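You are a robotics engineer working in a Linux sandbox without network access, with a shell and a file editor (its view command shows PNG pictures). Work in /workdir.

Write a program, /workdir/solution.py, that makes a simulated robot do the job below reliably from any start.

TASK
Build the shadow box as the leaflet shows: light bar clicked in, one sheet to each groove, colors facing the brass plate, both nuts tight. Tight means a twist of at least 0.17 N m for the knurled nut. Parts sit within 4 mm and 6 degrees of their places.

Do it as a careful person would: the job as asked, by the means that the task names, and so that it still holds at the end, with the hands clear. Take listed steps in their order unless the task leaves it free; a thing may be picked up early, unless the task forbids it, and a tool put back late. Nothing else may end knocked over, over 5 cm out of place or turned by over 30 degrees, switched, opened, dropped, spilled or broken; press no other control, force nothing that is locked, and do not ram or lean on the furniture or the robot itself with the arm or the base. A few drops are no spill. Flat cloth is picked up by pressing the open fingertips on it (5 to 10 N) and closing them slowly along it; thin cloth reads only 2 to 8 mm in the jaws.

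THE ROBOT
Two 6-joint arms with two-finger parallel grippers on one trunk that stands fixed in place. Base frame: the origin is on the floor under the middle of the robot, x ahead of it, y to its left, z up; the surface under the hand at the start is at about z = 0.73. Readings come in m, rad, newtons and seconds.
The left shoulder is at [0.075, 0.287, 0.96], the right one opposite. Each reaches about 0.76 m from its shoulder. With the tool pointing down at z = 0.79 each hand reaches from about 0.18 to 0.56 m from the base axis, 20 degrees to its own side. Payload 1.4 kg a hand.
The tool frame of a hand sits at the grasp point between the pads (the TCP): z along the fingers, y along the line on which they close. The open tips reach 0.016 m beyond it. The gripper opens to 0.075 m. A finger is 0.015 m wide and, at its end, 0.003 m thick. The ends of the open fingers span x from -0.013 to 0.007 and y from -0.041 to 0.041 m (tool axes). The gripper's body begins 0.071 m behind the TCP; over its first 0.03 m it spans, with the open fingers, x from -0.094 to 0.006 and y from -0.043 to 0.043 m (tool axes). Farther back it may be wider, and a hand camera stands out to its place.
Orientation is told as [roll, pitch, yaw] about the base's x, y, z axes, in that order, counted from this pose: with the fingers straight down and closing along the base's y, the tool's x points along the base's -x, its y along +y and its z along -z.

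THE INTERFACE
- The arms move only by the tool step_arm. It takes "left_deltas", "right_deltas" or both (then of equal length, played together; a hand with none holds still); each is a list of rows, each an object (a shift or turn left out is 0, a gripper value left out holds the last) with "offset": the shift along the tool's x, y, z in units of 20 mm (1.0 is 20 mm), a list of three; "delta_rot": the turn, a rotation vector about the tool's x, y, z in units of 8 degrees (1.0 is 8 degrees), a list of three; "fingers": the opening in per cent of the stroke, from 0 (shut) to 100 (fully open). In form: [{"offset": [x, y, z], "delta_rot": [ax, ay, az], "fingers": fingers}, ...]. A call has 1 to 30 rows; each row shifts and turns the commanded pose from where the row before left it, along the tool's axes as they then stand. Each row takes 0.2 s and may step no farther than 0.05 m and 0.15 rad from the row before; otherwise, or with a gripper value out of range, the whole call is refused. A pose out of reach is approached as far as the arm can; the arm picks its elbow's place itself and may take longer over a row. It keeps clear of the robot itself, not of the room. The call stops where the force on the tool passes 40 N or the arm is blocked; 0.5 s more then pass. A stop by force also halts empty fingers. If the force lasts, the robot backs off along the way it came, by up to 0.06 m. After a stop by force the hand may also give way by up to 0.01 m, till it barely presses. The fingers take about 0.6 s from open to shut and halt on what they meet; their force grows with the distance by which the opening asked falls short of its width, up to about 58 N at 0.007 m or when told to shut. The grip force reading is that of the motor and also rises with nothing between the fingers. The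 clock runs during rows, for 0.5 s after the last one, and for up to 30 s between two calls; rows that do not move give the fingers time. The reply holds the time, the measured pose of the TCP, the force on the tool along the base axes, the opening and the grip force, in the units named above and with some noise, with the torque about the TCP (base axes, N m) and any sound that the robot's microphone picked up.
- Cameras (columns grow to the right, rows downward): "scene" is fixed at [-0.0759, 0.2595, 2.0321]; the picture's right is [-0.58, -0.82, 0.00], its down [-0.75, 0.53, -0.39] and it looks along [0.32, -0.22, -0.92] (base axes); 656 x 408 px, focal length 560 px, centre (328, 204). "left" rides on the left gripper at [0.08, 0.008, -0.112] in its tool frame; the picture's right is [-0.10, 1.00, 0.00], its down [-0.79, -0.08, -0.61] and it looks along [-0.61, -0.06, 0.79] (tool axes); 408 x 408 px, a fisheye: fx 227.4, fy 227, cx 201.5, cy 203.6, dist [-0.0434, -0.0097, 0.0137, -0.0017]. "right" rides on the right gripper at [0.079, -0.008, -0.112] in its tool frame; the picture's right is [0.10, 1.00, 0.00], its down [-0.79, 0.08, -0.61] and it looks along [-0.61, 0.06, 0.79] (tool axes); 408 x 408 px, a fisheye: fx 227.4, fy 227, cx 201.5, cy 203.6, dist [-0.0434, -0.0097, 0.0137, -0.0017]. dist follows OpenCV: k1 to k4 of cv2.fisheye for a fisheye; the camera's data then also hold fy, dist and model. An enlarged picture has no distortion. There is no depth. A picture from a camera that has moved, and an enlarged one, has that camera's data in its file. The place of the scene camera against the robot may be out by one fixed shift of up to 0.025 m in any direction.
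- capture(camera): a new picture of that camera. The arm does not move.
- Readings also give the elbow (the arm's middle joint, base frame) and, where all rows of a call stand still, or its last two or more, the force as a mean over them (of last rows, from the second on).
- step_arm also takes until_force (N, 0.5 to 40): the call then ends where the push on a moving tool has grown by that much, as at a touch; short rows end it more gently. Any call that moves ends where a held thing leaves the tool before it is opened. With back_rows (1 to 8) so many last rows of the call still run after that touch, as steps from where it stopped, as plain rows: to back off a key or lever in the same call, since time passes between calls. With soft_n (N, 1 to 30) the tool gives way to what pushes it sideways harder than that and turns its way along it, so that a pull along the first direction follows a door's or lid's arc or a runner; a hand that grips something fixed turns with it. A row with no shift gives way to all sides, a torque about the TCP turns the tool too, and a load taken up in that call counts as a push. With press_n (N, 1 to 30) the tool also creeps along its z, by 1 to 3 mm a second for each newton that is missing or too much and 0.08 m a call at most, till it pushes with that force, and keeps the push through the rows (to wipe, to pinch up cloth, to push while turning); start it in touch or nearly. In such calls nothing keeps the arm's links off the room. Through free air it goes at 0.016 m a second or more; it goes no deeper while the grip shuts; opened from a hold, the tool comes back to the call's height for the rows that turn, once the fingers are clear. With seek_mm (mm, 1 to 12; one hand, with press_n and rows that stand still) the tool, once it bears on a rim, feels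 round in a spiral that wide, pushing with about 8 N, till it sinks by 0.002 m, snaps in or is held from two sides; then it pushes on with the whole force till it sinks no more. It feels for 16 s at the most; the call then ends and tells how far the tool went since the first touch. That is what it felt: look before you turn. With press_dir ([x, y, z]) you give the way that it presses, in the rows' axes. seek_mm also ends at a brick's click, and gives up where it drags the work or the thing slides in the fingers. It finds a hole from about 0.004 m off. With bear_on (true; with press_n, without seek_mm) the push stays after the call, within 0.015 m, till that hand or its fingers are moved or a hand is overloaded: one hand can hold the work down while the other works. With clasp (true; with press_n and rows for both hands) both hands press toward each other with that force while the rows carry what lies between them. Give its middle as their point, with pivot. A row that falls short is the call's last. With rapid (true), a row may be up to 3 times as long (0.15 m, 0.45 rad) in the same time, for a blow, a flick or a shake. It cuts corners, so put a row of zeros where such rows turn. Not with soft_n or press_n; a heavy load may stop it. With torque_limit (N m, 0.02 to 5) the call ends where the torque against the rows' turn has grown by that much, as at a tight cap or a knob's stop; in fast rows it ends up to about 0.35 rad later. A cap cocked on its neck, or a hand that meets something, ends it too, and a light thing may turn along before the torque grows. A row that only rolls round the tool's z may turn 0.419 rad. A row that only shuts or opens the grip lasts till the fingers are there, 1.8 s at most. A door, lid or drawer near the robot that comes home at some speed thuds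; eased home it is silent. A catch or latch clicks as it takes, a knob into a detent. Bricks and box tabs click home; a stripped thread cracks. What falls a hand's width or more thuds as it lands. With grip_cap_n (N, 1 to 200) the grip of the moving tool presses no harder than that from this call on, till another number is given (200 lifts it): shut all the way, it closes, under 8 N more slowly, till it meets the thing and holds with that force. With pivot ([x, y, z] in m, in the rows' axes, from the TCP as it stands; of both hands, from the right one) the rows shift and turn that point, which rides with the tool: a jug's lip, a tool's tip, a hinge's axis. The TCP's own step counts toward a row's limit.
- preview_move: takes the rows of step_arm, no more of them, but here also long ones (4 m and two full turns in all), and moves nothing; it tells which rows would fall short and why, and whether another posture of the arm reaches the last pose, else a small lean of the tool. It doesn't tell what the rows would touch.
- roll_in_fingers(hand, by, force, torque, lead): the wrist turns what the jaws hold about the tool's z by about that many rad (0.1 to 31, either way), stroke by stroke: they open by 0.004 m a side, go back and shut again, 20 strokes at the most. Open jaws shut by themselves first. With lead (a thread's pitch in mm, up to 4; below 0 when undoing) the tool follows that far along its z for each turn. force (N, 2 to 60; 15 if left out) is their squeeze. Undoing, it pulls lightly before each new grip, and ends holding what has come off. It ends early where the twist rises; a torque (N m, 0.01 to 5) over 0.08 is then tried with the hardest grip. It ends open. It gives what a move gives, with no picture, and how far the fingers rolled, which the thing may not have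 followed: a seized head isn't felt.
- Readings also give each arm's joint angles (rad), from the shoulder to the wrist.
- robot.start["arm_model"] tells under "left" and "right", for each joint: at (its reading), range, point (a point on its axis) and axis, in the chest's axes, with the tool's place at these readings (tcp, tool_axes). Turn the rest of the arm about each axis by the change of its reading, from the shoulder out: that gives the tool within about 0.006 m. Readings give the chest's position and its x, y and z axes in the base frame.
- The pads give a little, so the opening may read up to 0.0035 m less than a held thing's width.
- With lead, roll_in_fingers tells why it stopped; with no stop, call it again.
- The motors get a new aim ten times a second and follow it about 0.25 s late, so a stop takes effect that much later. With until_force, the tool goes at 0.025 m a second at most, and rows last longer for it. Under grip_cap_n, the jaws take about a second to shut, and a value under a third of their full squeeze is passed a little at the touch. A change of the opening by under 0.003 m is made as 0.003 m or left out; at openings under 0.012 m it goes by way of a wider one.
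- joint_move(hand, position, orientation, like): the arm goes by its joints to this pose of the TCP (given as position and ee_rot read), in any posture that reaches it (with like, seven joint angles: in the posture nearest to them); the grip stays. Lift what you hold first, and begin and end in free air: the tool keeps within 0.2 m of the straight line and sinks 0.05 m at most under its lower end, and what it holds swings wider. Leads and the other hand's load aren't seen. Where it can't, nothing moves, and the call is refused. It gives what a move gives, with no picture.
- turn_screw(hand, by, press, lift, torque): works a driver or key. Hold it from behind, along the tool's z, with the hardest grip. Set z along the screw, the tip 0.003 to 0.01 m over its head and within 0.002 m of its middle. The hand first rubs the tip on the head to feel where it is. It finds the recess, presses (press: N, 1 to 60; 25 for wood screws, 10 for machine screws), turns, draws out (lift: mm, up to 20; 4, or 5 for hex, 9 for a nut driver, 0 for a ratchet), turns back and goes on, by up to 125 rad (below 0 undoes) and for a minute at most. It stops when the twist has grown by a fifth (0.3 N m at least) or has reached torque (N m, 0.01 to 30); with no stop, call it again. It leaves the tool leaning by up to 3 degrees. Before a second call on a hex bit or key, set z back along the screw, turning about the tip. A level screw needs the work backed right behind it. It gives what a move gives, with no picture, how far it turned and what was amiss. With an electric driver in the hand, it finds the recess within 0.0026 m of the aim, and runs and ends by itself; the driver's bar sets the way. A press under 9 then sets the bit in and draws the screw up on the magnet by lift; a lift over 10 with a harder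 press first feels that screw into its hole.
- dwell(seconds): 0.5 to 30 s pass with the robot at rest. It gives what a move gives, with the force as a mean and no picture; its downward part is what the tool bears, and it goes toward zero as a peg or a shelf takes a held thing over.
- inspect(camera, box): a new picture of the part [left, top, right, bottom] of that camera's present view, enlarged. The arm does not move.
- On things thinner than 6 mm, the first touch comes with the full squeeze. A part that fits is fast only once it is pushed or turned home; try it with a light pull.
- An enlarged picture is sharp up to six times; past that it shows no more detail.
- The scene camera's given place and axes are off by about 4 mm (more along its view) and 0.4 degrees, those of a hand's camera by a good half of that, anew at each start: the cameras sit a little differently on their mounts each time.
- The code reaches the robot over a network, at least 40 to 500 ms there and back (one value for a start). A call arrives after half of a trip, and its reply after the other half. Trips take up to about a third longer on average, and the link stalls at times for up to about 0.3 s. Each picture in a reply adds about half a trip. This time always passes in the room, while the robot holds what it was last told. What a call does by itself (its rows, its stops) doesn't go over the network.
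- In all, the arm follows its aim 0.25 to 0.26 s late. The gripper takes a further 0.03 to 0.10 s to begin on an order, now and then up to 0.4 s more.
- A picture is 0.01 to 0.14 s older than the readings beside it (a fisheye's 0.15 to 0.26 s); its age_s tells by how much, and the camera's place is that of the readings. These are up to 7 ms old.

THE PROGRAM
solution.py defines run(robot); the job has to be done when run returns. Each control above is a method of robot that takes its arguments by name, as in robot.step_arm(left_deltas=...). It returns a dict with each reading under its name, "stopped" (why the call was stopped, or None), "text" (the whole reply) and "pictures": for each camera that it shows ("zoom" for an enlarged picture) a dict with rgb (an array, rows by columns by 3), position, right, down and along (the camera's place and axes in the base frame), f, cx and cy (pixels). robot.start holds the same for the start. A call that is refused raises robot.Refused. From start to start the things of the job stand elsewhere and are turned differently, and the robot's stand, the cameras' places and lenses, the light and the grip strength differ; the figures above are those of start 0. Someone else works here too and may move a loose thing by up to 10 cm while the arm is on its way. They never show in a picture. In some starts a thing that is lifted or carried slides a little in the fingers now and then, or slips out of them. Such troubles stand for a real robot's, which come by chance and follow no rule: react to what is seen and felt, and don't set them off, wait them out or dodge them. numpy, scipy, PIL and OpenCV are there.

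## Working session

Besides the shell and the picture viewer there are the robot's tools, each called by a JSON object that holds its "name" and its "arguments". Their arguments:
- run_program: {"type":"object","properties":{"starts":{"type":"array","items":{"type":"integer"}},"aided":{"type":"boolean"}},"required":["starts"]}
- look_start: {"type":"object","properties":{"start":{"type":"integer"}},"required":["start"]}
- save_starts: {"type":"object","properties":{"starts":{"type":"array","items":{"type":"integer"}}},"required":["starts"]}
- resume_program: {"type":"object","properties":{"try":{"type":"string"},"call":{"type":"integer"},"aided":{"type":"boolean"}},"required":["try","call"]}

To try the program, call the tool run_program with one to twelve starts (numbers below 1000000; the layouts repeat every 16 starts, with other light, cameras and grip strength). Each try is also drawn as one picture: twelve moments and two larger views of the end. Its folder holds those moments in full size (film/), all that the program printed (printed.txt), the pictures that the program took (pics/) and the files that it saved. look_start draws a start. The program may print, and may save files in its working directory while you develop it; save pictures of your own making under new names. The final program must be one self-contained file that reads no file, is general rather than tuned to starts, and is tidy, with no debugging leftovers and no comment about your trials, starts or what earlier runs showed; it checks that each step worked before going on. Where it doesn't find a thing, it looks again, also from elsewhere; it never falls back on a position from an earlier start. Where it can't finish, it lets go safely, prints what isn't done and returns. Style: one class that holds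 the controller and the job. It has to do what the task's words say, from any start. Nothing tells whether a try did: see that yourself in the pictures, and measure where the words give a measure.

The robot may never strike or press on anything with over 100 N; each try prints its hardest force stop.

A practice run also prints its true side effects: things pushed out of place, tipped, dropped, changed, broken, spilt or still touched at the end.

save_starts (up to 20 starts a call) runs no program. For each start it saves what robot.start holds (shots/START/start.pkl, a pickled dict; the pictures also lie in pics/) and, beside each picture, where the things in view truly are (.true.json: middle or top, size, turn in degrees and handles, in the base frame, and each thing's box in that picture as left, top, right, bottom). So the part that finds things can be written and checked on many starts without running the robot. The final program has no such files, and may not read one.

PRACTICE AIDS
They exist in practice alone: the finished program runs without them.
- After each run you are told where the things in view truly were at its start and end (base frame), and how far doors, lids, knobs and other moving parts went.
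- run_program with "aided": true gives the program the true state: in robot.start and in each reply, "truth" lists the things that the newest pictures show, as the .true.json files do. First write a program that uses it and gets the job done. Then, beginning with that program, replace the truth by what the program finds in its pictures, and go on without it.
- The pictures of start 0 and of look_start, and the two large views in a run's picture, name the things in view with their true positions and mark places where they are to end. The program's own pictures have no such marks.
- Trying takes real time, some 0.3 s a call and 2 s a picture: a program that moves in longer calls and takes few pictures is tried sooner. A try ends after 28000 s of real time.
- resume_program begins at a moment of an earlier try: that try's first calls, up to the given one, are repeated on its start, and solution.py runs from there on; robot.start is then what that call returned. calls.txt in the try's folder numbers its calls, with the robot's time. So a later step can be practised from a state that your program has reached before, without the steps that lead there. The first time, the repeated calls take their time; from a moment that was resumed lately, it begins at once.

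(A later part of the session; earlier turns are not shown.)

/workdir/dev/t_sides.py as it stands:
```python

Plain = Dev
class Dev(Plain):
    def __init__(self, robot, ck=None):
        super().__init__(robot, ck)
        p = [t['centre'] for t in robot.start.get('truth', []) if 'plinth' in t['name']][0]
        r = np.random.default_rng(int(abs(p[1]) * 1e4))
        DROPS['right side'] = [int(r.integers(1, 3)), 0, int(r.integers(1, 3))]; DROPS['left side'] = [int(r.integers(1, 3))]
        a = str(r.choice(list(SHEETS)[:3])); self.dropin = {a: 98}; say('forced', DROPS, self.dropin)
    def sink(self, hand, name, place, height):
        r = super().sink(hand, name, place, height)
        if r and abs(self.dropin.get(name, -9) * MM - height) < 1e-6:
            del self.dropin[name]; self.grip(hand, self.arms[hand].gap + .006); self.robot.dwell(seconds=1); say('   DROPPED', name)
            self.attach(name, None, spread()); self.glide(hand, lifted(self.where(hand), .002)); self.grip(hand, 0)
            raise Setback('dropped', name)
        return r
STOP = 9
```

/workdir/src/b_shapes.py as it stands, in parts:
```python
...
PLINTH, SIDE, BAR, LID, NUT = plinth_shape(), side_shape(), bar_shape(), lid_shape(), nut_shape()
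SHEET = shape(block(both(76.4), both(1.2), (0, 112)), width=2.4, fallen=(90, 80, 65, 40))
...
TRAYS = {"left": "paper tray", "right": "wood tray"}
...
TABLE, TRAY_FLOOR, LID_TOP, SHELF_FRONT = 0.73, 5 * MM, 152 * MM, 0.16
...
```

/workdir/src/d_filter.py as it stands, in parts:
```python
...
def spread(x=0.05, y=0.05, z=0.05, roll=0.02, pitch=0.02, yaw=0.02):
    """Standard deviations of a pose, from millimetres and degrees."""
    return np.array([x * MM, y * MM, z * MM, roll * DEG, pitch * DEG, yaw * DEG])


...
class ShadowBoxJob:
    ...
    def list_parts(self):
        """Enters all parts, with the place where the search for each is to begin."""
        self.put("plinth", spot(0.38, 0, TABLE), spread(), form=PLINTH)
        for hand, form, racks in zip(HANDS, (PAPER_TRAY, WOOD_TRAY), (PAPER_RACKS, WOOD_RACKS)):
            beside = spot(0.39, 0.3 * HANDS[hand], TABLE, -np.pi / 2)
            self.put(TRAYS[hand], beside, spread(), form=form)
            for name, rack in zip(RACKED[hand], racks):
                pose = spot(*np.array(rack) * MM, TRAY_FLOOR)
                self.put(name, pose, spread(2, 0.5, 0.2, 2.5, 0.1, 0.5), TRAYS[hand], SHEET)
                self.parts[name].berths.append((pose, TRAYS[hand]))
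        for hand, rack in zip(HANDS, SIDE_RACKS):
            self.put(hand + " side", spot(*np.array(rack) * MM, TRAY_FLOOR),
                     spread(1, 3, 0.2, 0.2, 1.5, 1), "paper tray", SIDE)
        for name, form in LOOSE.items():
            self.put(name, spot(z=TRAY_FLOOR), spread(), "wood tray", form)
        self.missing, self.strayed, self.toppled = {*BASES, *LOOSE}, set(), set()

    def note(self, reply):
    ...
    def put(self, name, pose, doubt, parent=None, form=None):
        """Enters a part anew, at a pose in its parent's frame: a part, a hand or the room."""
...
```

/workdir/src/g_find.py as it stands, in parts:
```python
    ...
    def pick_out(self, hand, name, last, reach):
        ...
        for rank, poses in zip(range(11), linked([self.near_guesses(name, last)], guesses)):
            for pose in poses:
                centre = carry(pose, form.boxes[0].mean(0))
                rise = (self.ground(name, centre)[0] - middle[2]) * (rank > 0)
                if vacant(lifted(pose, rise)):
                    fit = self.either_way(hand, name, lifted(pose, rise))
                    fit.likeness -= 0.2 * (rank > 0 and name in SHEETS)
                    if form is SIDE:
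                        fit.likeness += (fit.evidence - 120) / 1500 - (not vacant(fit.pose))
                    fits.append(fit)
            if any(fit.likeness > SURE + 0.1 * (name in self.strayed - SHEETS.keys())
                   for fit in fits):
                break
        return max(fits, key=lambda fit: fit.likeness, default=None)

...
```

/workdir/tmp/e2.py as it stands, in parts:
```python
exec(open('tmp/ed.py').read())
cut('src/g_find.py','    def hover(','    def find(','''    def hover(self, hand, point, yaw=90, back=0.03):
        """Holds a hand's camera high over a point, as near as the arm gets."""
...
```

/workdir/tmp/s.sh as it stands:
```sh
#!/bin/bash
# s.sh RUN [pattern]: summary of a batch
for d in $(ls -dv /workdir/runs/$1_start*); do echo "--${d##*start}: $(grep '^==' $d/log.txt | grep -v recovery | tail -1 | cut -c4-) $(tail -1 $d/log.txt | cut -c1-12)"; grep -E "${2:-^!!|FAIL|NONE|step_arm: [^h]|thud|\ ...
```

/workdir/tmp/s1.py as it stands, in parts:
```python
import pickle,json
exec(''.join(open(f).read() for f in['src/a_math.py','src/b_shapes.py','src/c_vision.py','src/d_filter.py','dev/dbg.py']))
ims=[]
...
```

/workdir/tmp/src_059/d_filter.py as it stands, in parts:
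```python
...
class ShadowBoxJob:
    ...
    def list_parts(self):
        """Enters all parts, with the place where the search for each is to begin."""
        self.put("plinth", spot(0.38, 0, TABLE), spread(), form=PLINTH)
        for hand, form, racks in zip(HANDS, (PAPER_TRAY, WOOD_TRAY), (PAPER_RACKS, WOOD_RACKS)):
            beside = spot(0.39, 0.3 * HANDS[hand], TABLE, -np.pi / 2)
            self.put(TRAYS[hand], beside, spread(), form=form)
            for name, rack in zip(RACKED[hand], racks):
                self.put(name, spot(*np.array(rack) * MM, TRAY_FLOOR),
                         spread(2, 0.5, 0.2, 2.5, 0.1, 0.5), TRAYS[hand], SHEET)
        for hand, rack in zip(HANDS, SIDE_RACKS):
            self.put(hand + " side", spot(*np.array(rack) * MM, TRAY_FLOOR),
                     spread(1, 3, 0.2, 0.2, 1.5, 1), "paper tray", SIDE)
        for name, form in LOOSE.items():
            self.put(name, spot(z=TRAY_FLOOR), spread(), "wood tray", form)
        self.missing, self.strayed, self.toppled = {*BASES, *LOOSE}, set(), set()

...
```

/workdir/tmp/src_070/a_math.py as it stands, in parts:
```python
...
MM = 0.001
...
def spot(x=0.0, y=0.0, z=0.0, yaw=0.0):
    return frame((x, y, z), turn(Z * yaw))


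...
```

```bash
cd /workdir && python3 - <<'E'
p='src/d_filter.py'; s=open(p).read()
s=s.replace('''                pose = spot(*np.array(rack) * MM, TRAY_FLOOR)
                self.put(name, pose, spread(2, 0.5, 0.2, 2.5, 0.1, 0.5), TRAYS[hand], SHEET)
                self.parts[name].berths.append((pose, TRAYS[hand]))
''','''                self.put(name, spot(*np.array(rack) * MM, TRAY_FLOOR),
                         spread(2, 0.5, 0.2, 2.5, 0.1, 0.5), TRAYS[hand], SHEET)
''')
s=s.replace('''                     spread(1, 3, 0.2, 0.2, 1.5, 1), "paper tray", SIDE)
''','''                     spread(1, 3, 0.2, 0.2, 1.5, 1), "paper tray", SIDE)
        for part in self.parts.values():
            if part.parent:
                part.berths.append((part.pose, part.parent))
''')
open(p,'w').write(s)
p='src/g_find.py'; s=open(p).read()
s=s.replace("(fit.evidence - 120) / 1500","(fit.evidence - 60) / 1500")
open(p,'w').write(s)
E
sed -i 's/^STOP = 9/STOP = 5/' dev/t_sides.py; dev/build.sh dev/t_sides.py; sed -n 56,78p src/d_filter.py
```

```text
built

    def list_parts(self):
        """Enters all parts, with the place where the search for each is to begin."""
        self.put("plinth", spot(0.38, 0, TABLE), spread(), form=PLINTH)
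        for hand, form, racks in zip(HANDS, (PAPER_TRAY, WOOD_TRAY), (PAPER_RACKS, WOOD_RACKS)):
            beside = spot(0.39, 0.3 * HANDS[hand], TABLE, -np.pi / 2)
            self.put(TRAYS[hand], beside, spread(), form=form)
            for name, rack in zip(RACKED[hand], racks):
                self.put(name, spot(*np.array(rack) * MM, TRAY_FLOOR),
                         spread(2, 0.5, 0.2, 2.5, 0.1, 0.5), TRAYS[hand], SHEET)
        for hand, rack in zip(HANDS, SIDE_RACKS):
            self.put(hand + " side", spot(*np.array(rack) * MM, TRAY_FLOOR),
                     spread(1, 3, 0.2, 0.2, 1.5, 1), "paper tray", SIDE)
        for part in self.parts.values():
            if part.parent:
                part.berths.append((part.pose, part.parent))
        for name, form in LOOSE.items():
            self.put(name, spot(z=TRAY_FLOOR), spread(), "wood tray", form)
        self.missing, self.strayed, self.toppled = {*BASES, *LOOSE}, set(), set()

    def note(self, reply):
        """Takes in the readings; the farther an arm has gone, the less its last sight holds."""
        self.reply = reply
```

{"name": "run_program", "arguments": {"starts": [140,143,144,145,146], "aided": true}}

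```text
start 140: the program ran to its end; ended at 487 s after 297 calls; force stops 0; side effects: none; picture: runs/078_start140/film.png
truly, at the start (base frame, m): shadow box plinth middle [0.488, -0.068, 0.813], turned 166.0 degrees; grooved side middle [0.435, 0.145, 0.801], turned -90.0 degrees; grooved side middle [0.585, 0.145, 0.801], turned -90.0 degrees; rabbit paper-cut middle [0.512, 0.278, 0.791], turned -90.0 degrees; cat paper-cut middle [0.636, 0.278, 0.791], turned -90.0 degrees; squirrel paper-cut middle [0.388, 0.278, 0.791], turned -90.0 degrees; fir paper-cut middle [0.574, 0.278, 0.791], turned -90.0 degrees; moon paper-cut middle [0.449, 0.278, 0.791], turned -90.0 degrees; front pane middle [0.589, -0.35, 0.791], turned -90.0 degrees; back board middle [0.639, -0.35, 0.791], turned -90.0 degrees; shadow box lid middle [0.427, -0.35, 0.753], turned -90.0 degrees; light bar middle [0.534, -0.35, 0.744], turned -90.0 degrees; knurled nut middle [0.534, -0.249, 0.742], turned 90.0 degrees; knurled nut middle [0.608, -0.455, 0.742], turned 126.0 degrees; woodwork tray middle [0.51, -0.35, 0.742], turned -90.0 degrees; paper-cut tray middle [0.51, 0.24, 0.742], turned -90.0 degrees
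truly, at the end (base frame, m): shadow box plinth middle [0.379, -0.032, 0.813], turned -90.0 degrees; grooved side middle [0.379, 0.047, 0.805], turned -90.0 degrees; grooved side middle [0.378, -0.11, 0.805], turned 90.0 degrees; rabbit paper-cut middle [0.512, 0.278, 0.791], turned -90.0 degrees; cat paper-cut middle [0.636, 0.278, 0.791], turned -90.0 degrees; squirrel paper-cut middle [0.388, 0.278, 0.791], turned -90.0 degrees; fir paper-cut middle [0.574, 0.278, 0.791], turned -90.0 degrees; moon paper-cut middle [0.449, 0.278, 0.791], turned -90.0 degrees; front pane middle [0.487, -0.352, 0.791], turned -89.0 degrees; back board middle [0.537, -0.351, 0.791], turned -89.0 degrees; shadow box lid middle [0.326, -0.353, 0.753], turned -89.0 degrees; light bar middle [0.414, -0.032, 0.762], turned 90.0 degrees; knurled nut middle [0.432, -0.251, 0.742], turned 91.0 degrees; knurled nut middle [0.509, -0.456, 0.742], turned 126.0 degrees; paper-cut tray middle [0.51, 0.24, 0.742], turned -90.0 degrees; woodwork tray middle [0.409, -0.352, 0.742], turned -89.0 degrees
Setback: the left arm has stopped: out of reach.
Setback: the right arm has stopped: out of reach.
Setback: the left arm has stopped: out of reach.
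The shadow box is built.

start 143: the program ran to its end; ended at 504 s after 272 calls; force stops 0; side effects: none; picture: runs/078_start143/film.png
truly, at the start (base frame, m): shadow box plinth middle [0.366, -0.026, 0.813], turned -83.0 degrees; grooved side middle [0.285, 0.195, 0.801], turned -90.0 degrees; grooved side middle [0.435, 0.195, 0.801], turned -90.0 degrees; rabbit paper-cut middle [0.362, 0.328, 0.791], turned -90.0 degrees; cat paper-cut middle [0.486, 0.328, 0.791], turned -90.0 degrees; squirrel paper-cut middle [0.238, 0.328, 0.791], turned -90.0 degrees; fir paper-cut middle [0.424, 0.328, 0.791], turned -90.0 degrees; moon paper-cut middle [0.299, 0.328, 0.791], turned -90.0 degrees; front pane middle [0.434, -0.296, 0.791], turned -89.0 degrees; back board middle [0.484, -0.295, 0.791], turned -89.0 degrees; shadow box lid middle [0.271, -0.298, 0.753], turned -89.0 degrees; light bar middle [0.378, -0.297, 0.744], turned -89.0 degrees; knurled nut middle [0.395, -0.194, 0.742], turned 5.0 degrees; knurled nut middle [0.38, -0.398, 0.742], turned 91.0 degrees; woodwork tray middle [0.354, -0.297, 0.742], turned -89.0 degrees; paper-cut tray middle [0.36, 0.29, 0.742], turned -90.0 degrees
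truly, at the end (base frame, m): shadow box plinth middle [0.275, 0.0, 0.813], turned -91.0 degrees; grooved side middle [0.277, 0.078, 0.805], turned -91.0 degrees; grooved side middle [0.273, -0.078, 0.805], turned 89.0 degrees; rabbit paper-cut middle [0.362, 0.328, 0.791], turned -90.0 degrees; cat paper-cut middle [0.486, 0.328, 0.791], turned -90.0 degrees; squirrel paper-cut middle [0.238, 0.328, 0.791], turned -90.0 degrees; fir paper-cut middle [0.424, 0.328, 0.791], turned -90.0 degrees; moon paper-cut middle [0.299, 0.328, 0.791], turned -90.0 degrees; front pane middle [0.434, -0.296, 0.791], turned -89.0 degrees; back board middle [0.484, -0.295, 0.791], turned -89.0 degrees; shadow box lid middle [0.271, -0.298, 0.753], turned -89.0 degrees; light bar middle [0.31, -0.001, 0.762], turned -91.0 degrees; knurled nut middle [0.395, -0.194, 0.742], turned 5.0 degrees; knurled nut middle [0.38, -0.398, 0.742], turned 91.0 degrees; paper-cut tray middle [0.36, 0.29, 0.742], turned -90.0 degrees; woodwork tray middle [0.354, -0.297, 0.742], turned -89.0 degrees
Setback: the left arm has stopped: out of reach.
Setback: the right arm has stopped: out of reach.
Setback: the left arm has stopped: out of reach.
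The shadow box is built.

start 144: the program ran to its end; ended at 464 s after 346 calls; force stops 0; side effects: none; picture: runs/078_start144/film.png
truly, at the start (base frame, m): shadow box plinth middle [0.324, -0.066, 0.813], turned -170.0 degrees; grooved side middle [0.235, 0.145, 0.801], turned -90.0 degrees; grooved side middle [0.385, 0.145, 0.801], turned -90.0 degrees; rabbit paper-cut middle [0.312, 0.278, 0.791], turned -90.0 degrees; cat paper-cut middle [0.436, 0.278, 0.791], turned -90.0 degrees; squirrel paper-cut middle [0.188, 0.278, 0.791], turned -90.0 degrees; fir paper-cut middle [0.374, 0.278, 0.791], turned -90.0 degrees; moon paper-cut middle [0.249, 0.278, 0.791], turned -90.0 degrees; front pane middle [0.385, -0.33, 0.791], turned -92.0 degrees; back board middle [0.433, -0.332, 0.791], turned -92.0 degrees; shadow box lid middle [0.222, -0.324, 0.753], turned -92.0 degrees; light bar middle [0.329, -0.328, 0.744], turned -92.0 degrees; knurled nut middle [0.333, -0.227, 0.742], turned 88.0 degrees; knurled nut middle [0.326, -0.429, 0.742], turned 88.0 degrees; woodwork tray middle [0.305, -0.327, 0.742], turned -92.0 degrees; paper-cut tray middle [0.31, 0.24, 0.742], turned -90.0 degrees
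truly, at the end (base frame, m): shadow box plinth middle [0.293, -0.025, 0.813], turned -89.0 degrees; grooved side middle [0.292, 0.053, 0.805], turned -89.0 degrees; grooved side middle [0.295, -0.103, 0.805], turned 91.0 degrees; rabbit paper-cut middle [0.312, 0.278, 0.791], turned -90.0 degrees; cat paper-cut middle [0.436, 0.278, 0.791], turned -90.0 degrees; squirrel paper-cut middle [0.188, 0.278, 0.791], turned -90.0 degrees; fir paper-cut middle [0.374, 0.278, 0.791], turned -90.0 degrees; moon paper-cut middle [0.249, 0.278, 0.791], turned -90.0 degrees; front pane middle [0.385, -0.33, 0.791], turned -92.0 degrees; back board middle [0.433, -0.332, 0.791], turned -92.0 degrees; shadow box lid middle [0.222, -0.324, 0.753], turned -92.0 degrees; light bar middle [0.328, -0.025, 0.762], turned -89.0 degrees; knurled nut middle [0.333, -0.227, 0.742], turned 88.0 degrees; knurled nut middle [0.326, -0.429, 0.742], turned 88.0 degrees; paper-cut tray middle [0.31, 0.24, 0.742], turned -90.0 degrees; woodwork tray middle [0.305, -0.327, 0.742], turned -92.0 degrees
Setback: the left arm has stopped: out of reach.
Setback: the right arm has stopped: out of reach.
Setback: the left arm has stopped: out of reach.
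The shadow box is built.

start 145: the program ran to its end; ended at 550 s after 315 calls; force stops 0; side effects: none; picture: runs/078_start145/film.png
truly, at the start (base frame, m): shadow box plinth middle [0.403, -0.03, 0.813], turned 25.0 degrees; grooved side middle [0.332, 0.209, 0.801], turned -87.0 degrees; grooved side middle [0.482, 0.217, 0.801], turned -87.0 degrees; rabbit paper-cut middle [0.402, 0.346, 0.791], turned -87.0 degrees; cat paper-cut middle [0.526, 0.353, 0.791], turned -87.0 degrees; squirrel paper-cut middle [0.278, 0.339, 0.791], turned -87.0 degrees; fir paper-cut middle [0.464, 0.349, 0.791], turned -87.0 degrees; moon paper-cut middle [0.339, 0.343, 0.791], turned -87.0 degrees; front pane middle [0.486, -0.3, 0.791], turned -90.0 degrees; back board middle [0.536, -0.3, 0.791], turned -90.0 degrees; shadow box lid middle [0.327, -0.3, 0.753], turned -90.0 degrees; light bar middle [0.434, -0.3, 0.744], turned -90.0 degrees; knurled nut middle [0.473, -0.186, 0.742], turned -141.0 degrees; knurled nut middle [0.434, -0.401, 0.742], turned 90.0 degrees; woodwork tray middle [0.41, -0.3, 0.742], turned -90.0 degrees; paper-cut tray middle [0.402, 0.308, 0.742], turned -87.0 degrees
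truly, at the end (base frame, m): shadow box plinth middle [0.283, 0.006, 0.813], turned -89.0 degrees; grooved side middle [0.282, 0.084, 0.805], turned -89.0 degrees; grooved side middle [0.284, -0.072, 0.805], turned 91.0 degrees; rabbit paper-cut middle [0.402, 0.346, 0.791], turned -87.0 degrees; cat paper-cut middle [0.526, 0.353, 0.791], turned -87.0 degrees; squirrel paper-cut middle [0.278, 0.339, 0.791], turned -87.0 degrees; fir paper-cut middle [0.464, 0.349, 0.791], turned -87.0 degrees; moon paper-cut middle [0.339, 0.343, 0.791], turned -87.0 degrees; front pane middle [0.486, -0.3, 0.791], turned -90.0 degrees; back board middle [0.536, -0.3, 0.791], turned -90.0 degrees; shadow box lid middle [0.327, -0.3, 0.753], turned -90.0 degrees; light bar middle [0.318, 0.007, 0.762], turned 91.0 degrees; knurled nut middle [0.473, -0.186, 0.742], turned -141.0 degrees; knurled nut middle [0.434, -0.401, 0.742], turned 90.0 degrees; paper-cut tray middle [0.402, 0.308, 0.742], turned -87.0 degrees; woodwork tray middle [0.41, -0.3, 0.742], turned -90.0 degrees
Setback: the left arm has stopped: out of reach.
Setback: the right arm has stopped: out of reach.
Setback: the left arm has stopped: out of reach.
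The shadow box is built.

start 146: the program ran to its end; ended at 560 s after 297 calls; force stops 0; side effects: none; picture: runs/078_start146/film.png
truly, at the start (base frame, m): shadow box plinth middle [0.332, -0.071, 0.813], turned -37.0 degrees; grooved side middle [0.285, 0.145, 0.801], turned -90.0 degrees; grooved side middle [0.435, 0.145, 0.801], turned -90.0 degrees; rabbit paper-cut middle [0.362, 0.278, 0.791], turned -90.0 degrees; cat paper-cut middle [0.486, 0.278, 0.791], turned -90.0 degrees; squirrel paper-cut middle [0.238, 0.278, 0.791], turned -90.0 degrees; fir paper-cut middle [0.424, 0.278, 0.791], turned -90.0 degrees; moon paper-cut middle [0.299, 0.278, 0.791], turned -90.0 degrees; front pane middle [0.431, -0.354, 0.791], turned -89.0 degrees; back board middle [0.481, -0.353, 0.791], turned -89.0 degrees; shadow box lid middle [0.272, -0.356, 0.753], turned -89.0 degrees; light bar middle [0.379, -0.355, 0.744], turned -89.0 degrees; knurled nut middle [0.44, -0.239, 0.742], turned 106.0 degrees; knurled nut middle [0.373, -0.256, 0.742], turned -40.0 degrees; woodwork tray middle [0.355, -0.355, 0.742], turned -89.0 degrees; paper-cut tray middle [0.36, 0.24, 0.742], turned -90.0 degrees
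truly, at the end (base frame, m): shadow box plinth middle [0.287, -0.037, 0.813], turned -92.0 degrees; grooved side middle [0.29, 0.041, 0.805], turned -92.0 degrees; grooved side middle [0.284, -0.115, 0.805], turned 88.0 degrees; rabbit paper-cut middle [0.362, 0.278, 0.791], turned -90.0 degrees; cat paper-cut middle [0.486, 0.278, 0.791], turned -90.0 degrees; squirrel paper-cut middle [0.238, 0.278, 0.791], turned -90.0 degrees; fir paper-cut middle [0.424, 0.278, 0.791], turned -90.0 degrees; moon paper-cut middle [0.299, 0.278, 0.791], turned -90.0 degrees; front pane middle [0.431, -0.354, 0.791], turned -89.0 degrees; back board middle [0.481, -0.353, 0.791], turned -89.0 degrees; shadow box lid middle [0.272, -0.356, 0.753], turned -89.0 degrees; light bar middle [0.322, -0.038, 0.762], turned 88.0 degrees; knurled nut middle [0.44, -0.239, 0.742], turned 106.0 degrees; knurled nut middle [0.373, -0.256, 0.742], turned -40.0 degrees; paper-cut tray middle [0.36, 0.24, 0.742], turned -90.0 degrees; woodwork tray middle [0.355, -0.355, 0.742], turned -89.0 degrees
Setback: the left arm has stopped: out of reach.
Setback: the right arm has stopped: out of reach.
Setback: the left arm has stopped: out of reach.
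The shadow box is built.
```

```bash
cd /workdir && N=24 W=120 tmp/s.sh 078 '^!!.*(not|no free)|pick.*(side|moon|fir|board)'
```

```text
--140: set in the left side: checkpoint 297 t=487 cpu=45 end t=487
 pick berth left right side True [63] q0.82 first 0.83 n496
 pick berth right right side True [69] q0.08 first 0.08 n917 [70] q0.60 first 0.60 n440
 pick berth left left side True [86] q0.77 first 0.77 n568
--143: set in the left side: checkpoint 272 t=504 cpu=42 end t=504
 pick berth left right side True [52] q0.63 first 0.69 n548
 pick berth left right side True [58] q0.06 first 0.06 n914 [59] q0.64 first 0.64 n506
 pick berth left left side True [75] q0.73 first 0.73 n534
--144: set in the left side: checkpoint 346 t=464 cpu=65 end t=464
 pick berth left right side False [52] q0.34 first 0.34 n555
 pick[54] left right side at [378. 141. 734.] -92 0.76 0.04 0.18 -0.04 0.13 0.24 0.35 0.09 0.06 -0.63 0.02 0.24 0.10 -0.
 pick berth right right side True [131] q0.09 first 0.09 n806 [132] q0.74 first 0.74 n540
 pick berth left left side True [148] q0.73 first 0.77 n537
--145: set in the left side: checkpoint 315 t=550 cpu=47 end t=550
 pick berth left right side True [54] q0.68 first 0.77 n548
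 pick berth left right side True [60] q0.08 first 0.08 n1128 [61] q0.60 first 0.60 n512
 pick berth left left side True [79] q0.73 first 0.73 n533
--146: set in the left side: checkpoint 297 t=559 cpu=41 end t=559
 pick berth left right side True [73] q0.72 first 0.72 n543
 pick berth right right side True [79] q0.07 first 0.07 n836 [80] q0.77 first 0.83 n470
 pick berth left left side True [96] q0.76 first 0.76 n546
```

```bash
cd /workdir && cat src/[a-y]_*.py > solution.py && cp solution.py tmp/final_079.py && rm -rf tmp/src_079 && cp -r src tmp/src_079 && python3 -m py_compile solution.py && wc -l solution.py && awk 'length>100{print FNR}' solution.py && python3 - <<'E'
import ast,re,collections
src=open('/workdir/solution.py').read(); t=ast.parse(src)
words=collections.Counter(re.findall(r'[A-Za-z_]\w*',src))
defs=[n.name for n in ast.walk(t) if isinstance(n,(ast.FunctionDef,ast.ClassDef))]
tops=[x.id for n in t.body if isinstance(n,ast.Assign) for tg in n.targets for x in ast.walk(tg) if isinstance(x,ast.Name)]
imps=[a.asname or a.name for n in t.body if isinstance(n,(ast.Import,ast.ImportFrom)) for a in n.names]
print('unused:',[d for d in defs+tops+imps if words[d]<2])
for f in ast.walk(t):
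    if isinstance(f,ast.FunctionDef):
        st={x.id for x in ast.walk(f) if isinstance(x,ast.Name) and isinstance(x.ctx,ast.Store)}|{a.arg for a in f.args.args}
        ld={x.id for x in ast.walk(f) if isinstance(x,ast.Name) and isinstance(x.ctx,ast.Load)}
        u=st-ld-{'_','self'}
        if u: print(f.name,u)
print(re.findall(r'.*(?:open\(|truth|pickle|debug|trial|TODO|start \d|print\().*',src))
E
sed -n '/def in_berth/,/def hover/p' solution.py
```

```text
2214 solution.py
unused: []
['                print(f"Setback: {setback}.")', '            print("Not done: " + ", ".join(title for title, _ in steps) + ".")', '            print("The shadow box is built.")']
    def in_berth(self, hand, name, last):
        """Tells if a lost part stands in its rack, or on a place on the box that it was over.

        A sheet in a groove has to show very clearly, as its neighbour can pass for it.
        """
        doubt = spread(5, 0.5, 0.2, 2.5, 0.1, 0.5) if name in SHEETS else spread(4, 4, 1, yaw=3)
        for pose, bearer in self.parts[name].berths:
            self.put(name, pose, doubt, bearer)
            if bearer != "plinth" or np.linalg.norm((self.where(name) - last)[:2, 3]) < 0.04:
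                picture = self.photo(hand, self.outline(name, 0.03))
                fit = self.match(picture, [name, *self.woodwork(bearer, name, "lid")])
                grooved = name in SHEETS and bearer == "plinth"
                if fit.quality > LIKELY and fit.first > 0.8 * grooved:
                    self.adopt(fit)
                    self.strayed -= {name} & SHEETS.keys()
                    self.toppled -= {name}
                    return True
        return False

    def near_guesses(self, name, last):
        """A part may have sunk straight down; a plate may lean, with its foot on its rack."""
        part, plate = self.parts[name], name not in (*BASES, *LOOSE)
        if plate and part.origin is not None and np.linalg.norm((part.origin - last)[:2, 3]) < 0.1:
            last = part.origin
        height = carry(last, part.form.corners)[:, 2].min() - self.ground(name, last[:3, 3])[0]
        return [lifted(last, -height)] + [
            lifted(last, 0.017 - height) @ spin(part.form.along * angle * DEG)
            for angle in (-33, 33, -55, 55) if plate]

    def pick_out(self, hand, name, last, reach):
        """Searches a hand's view for a part about its last pose; returns the best fit.

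        A sheet that lies flat has to show very clearly, as a tray's edges can pass for it.
        The lid or the plinth can pass for a side, so its many grooves count in its favour.
        """
        def vacant(pose):
            props = [] if name in LOOSE else TRAYS.values()
            return name in BASES or not self.taken(carry(pose, form.boxes[0].mean(0)), name, *props)

        form = self.parts[name].form
        middle = np.r_[last[:2, 3], TABLE if form is SIDE else self.ground(name, last[:3, 3])[0]]
        picture = self.photo(hand, None if name in BASES else middle + reach * COMPASS)
        guesses = zip(*[self.likely_poses(picture, form, rest, middle, reach)
                        for rest in form.rests])
        fits = []
        for rank, poses in zip(range(11), linked([self.near_guesses(name, last)], guesses)):
            for pose in poses:
                centre = carry(pose, form.boxes[0].mean(0))
                rise = (self.ground(name, centre)[0] - middle[2]) * (rank > 0)
                if vacant(lifted(pose, rise)):
                    fit = self.either_way(hand, name, lifted(pose, rise))
                    fit.likeness -= 0.2 * (rank > 0 and name in SHEETS)
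                    if form is SIDE:
                        fit.likeness += (fit.evidence - 60) / 1500 - (not vacant(fit.pose))
                    fits.append(fit)
            if any(fit.likeness > SURE + 0.1 * (name in self.strayed - SHEETS.keys())
                   for fit in fits):
                break
        return max(fits, key=lambda fit: fit.likeness, default=None)

    def hover(self, hand, point, yaw=90, back=0.03):
```

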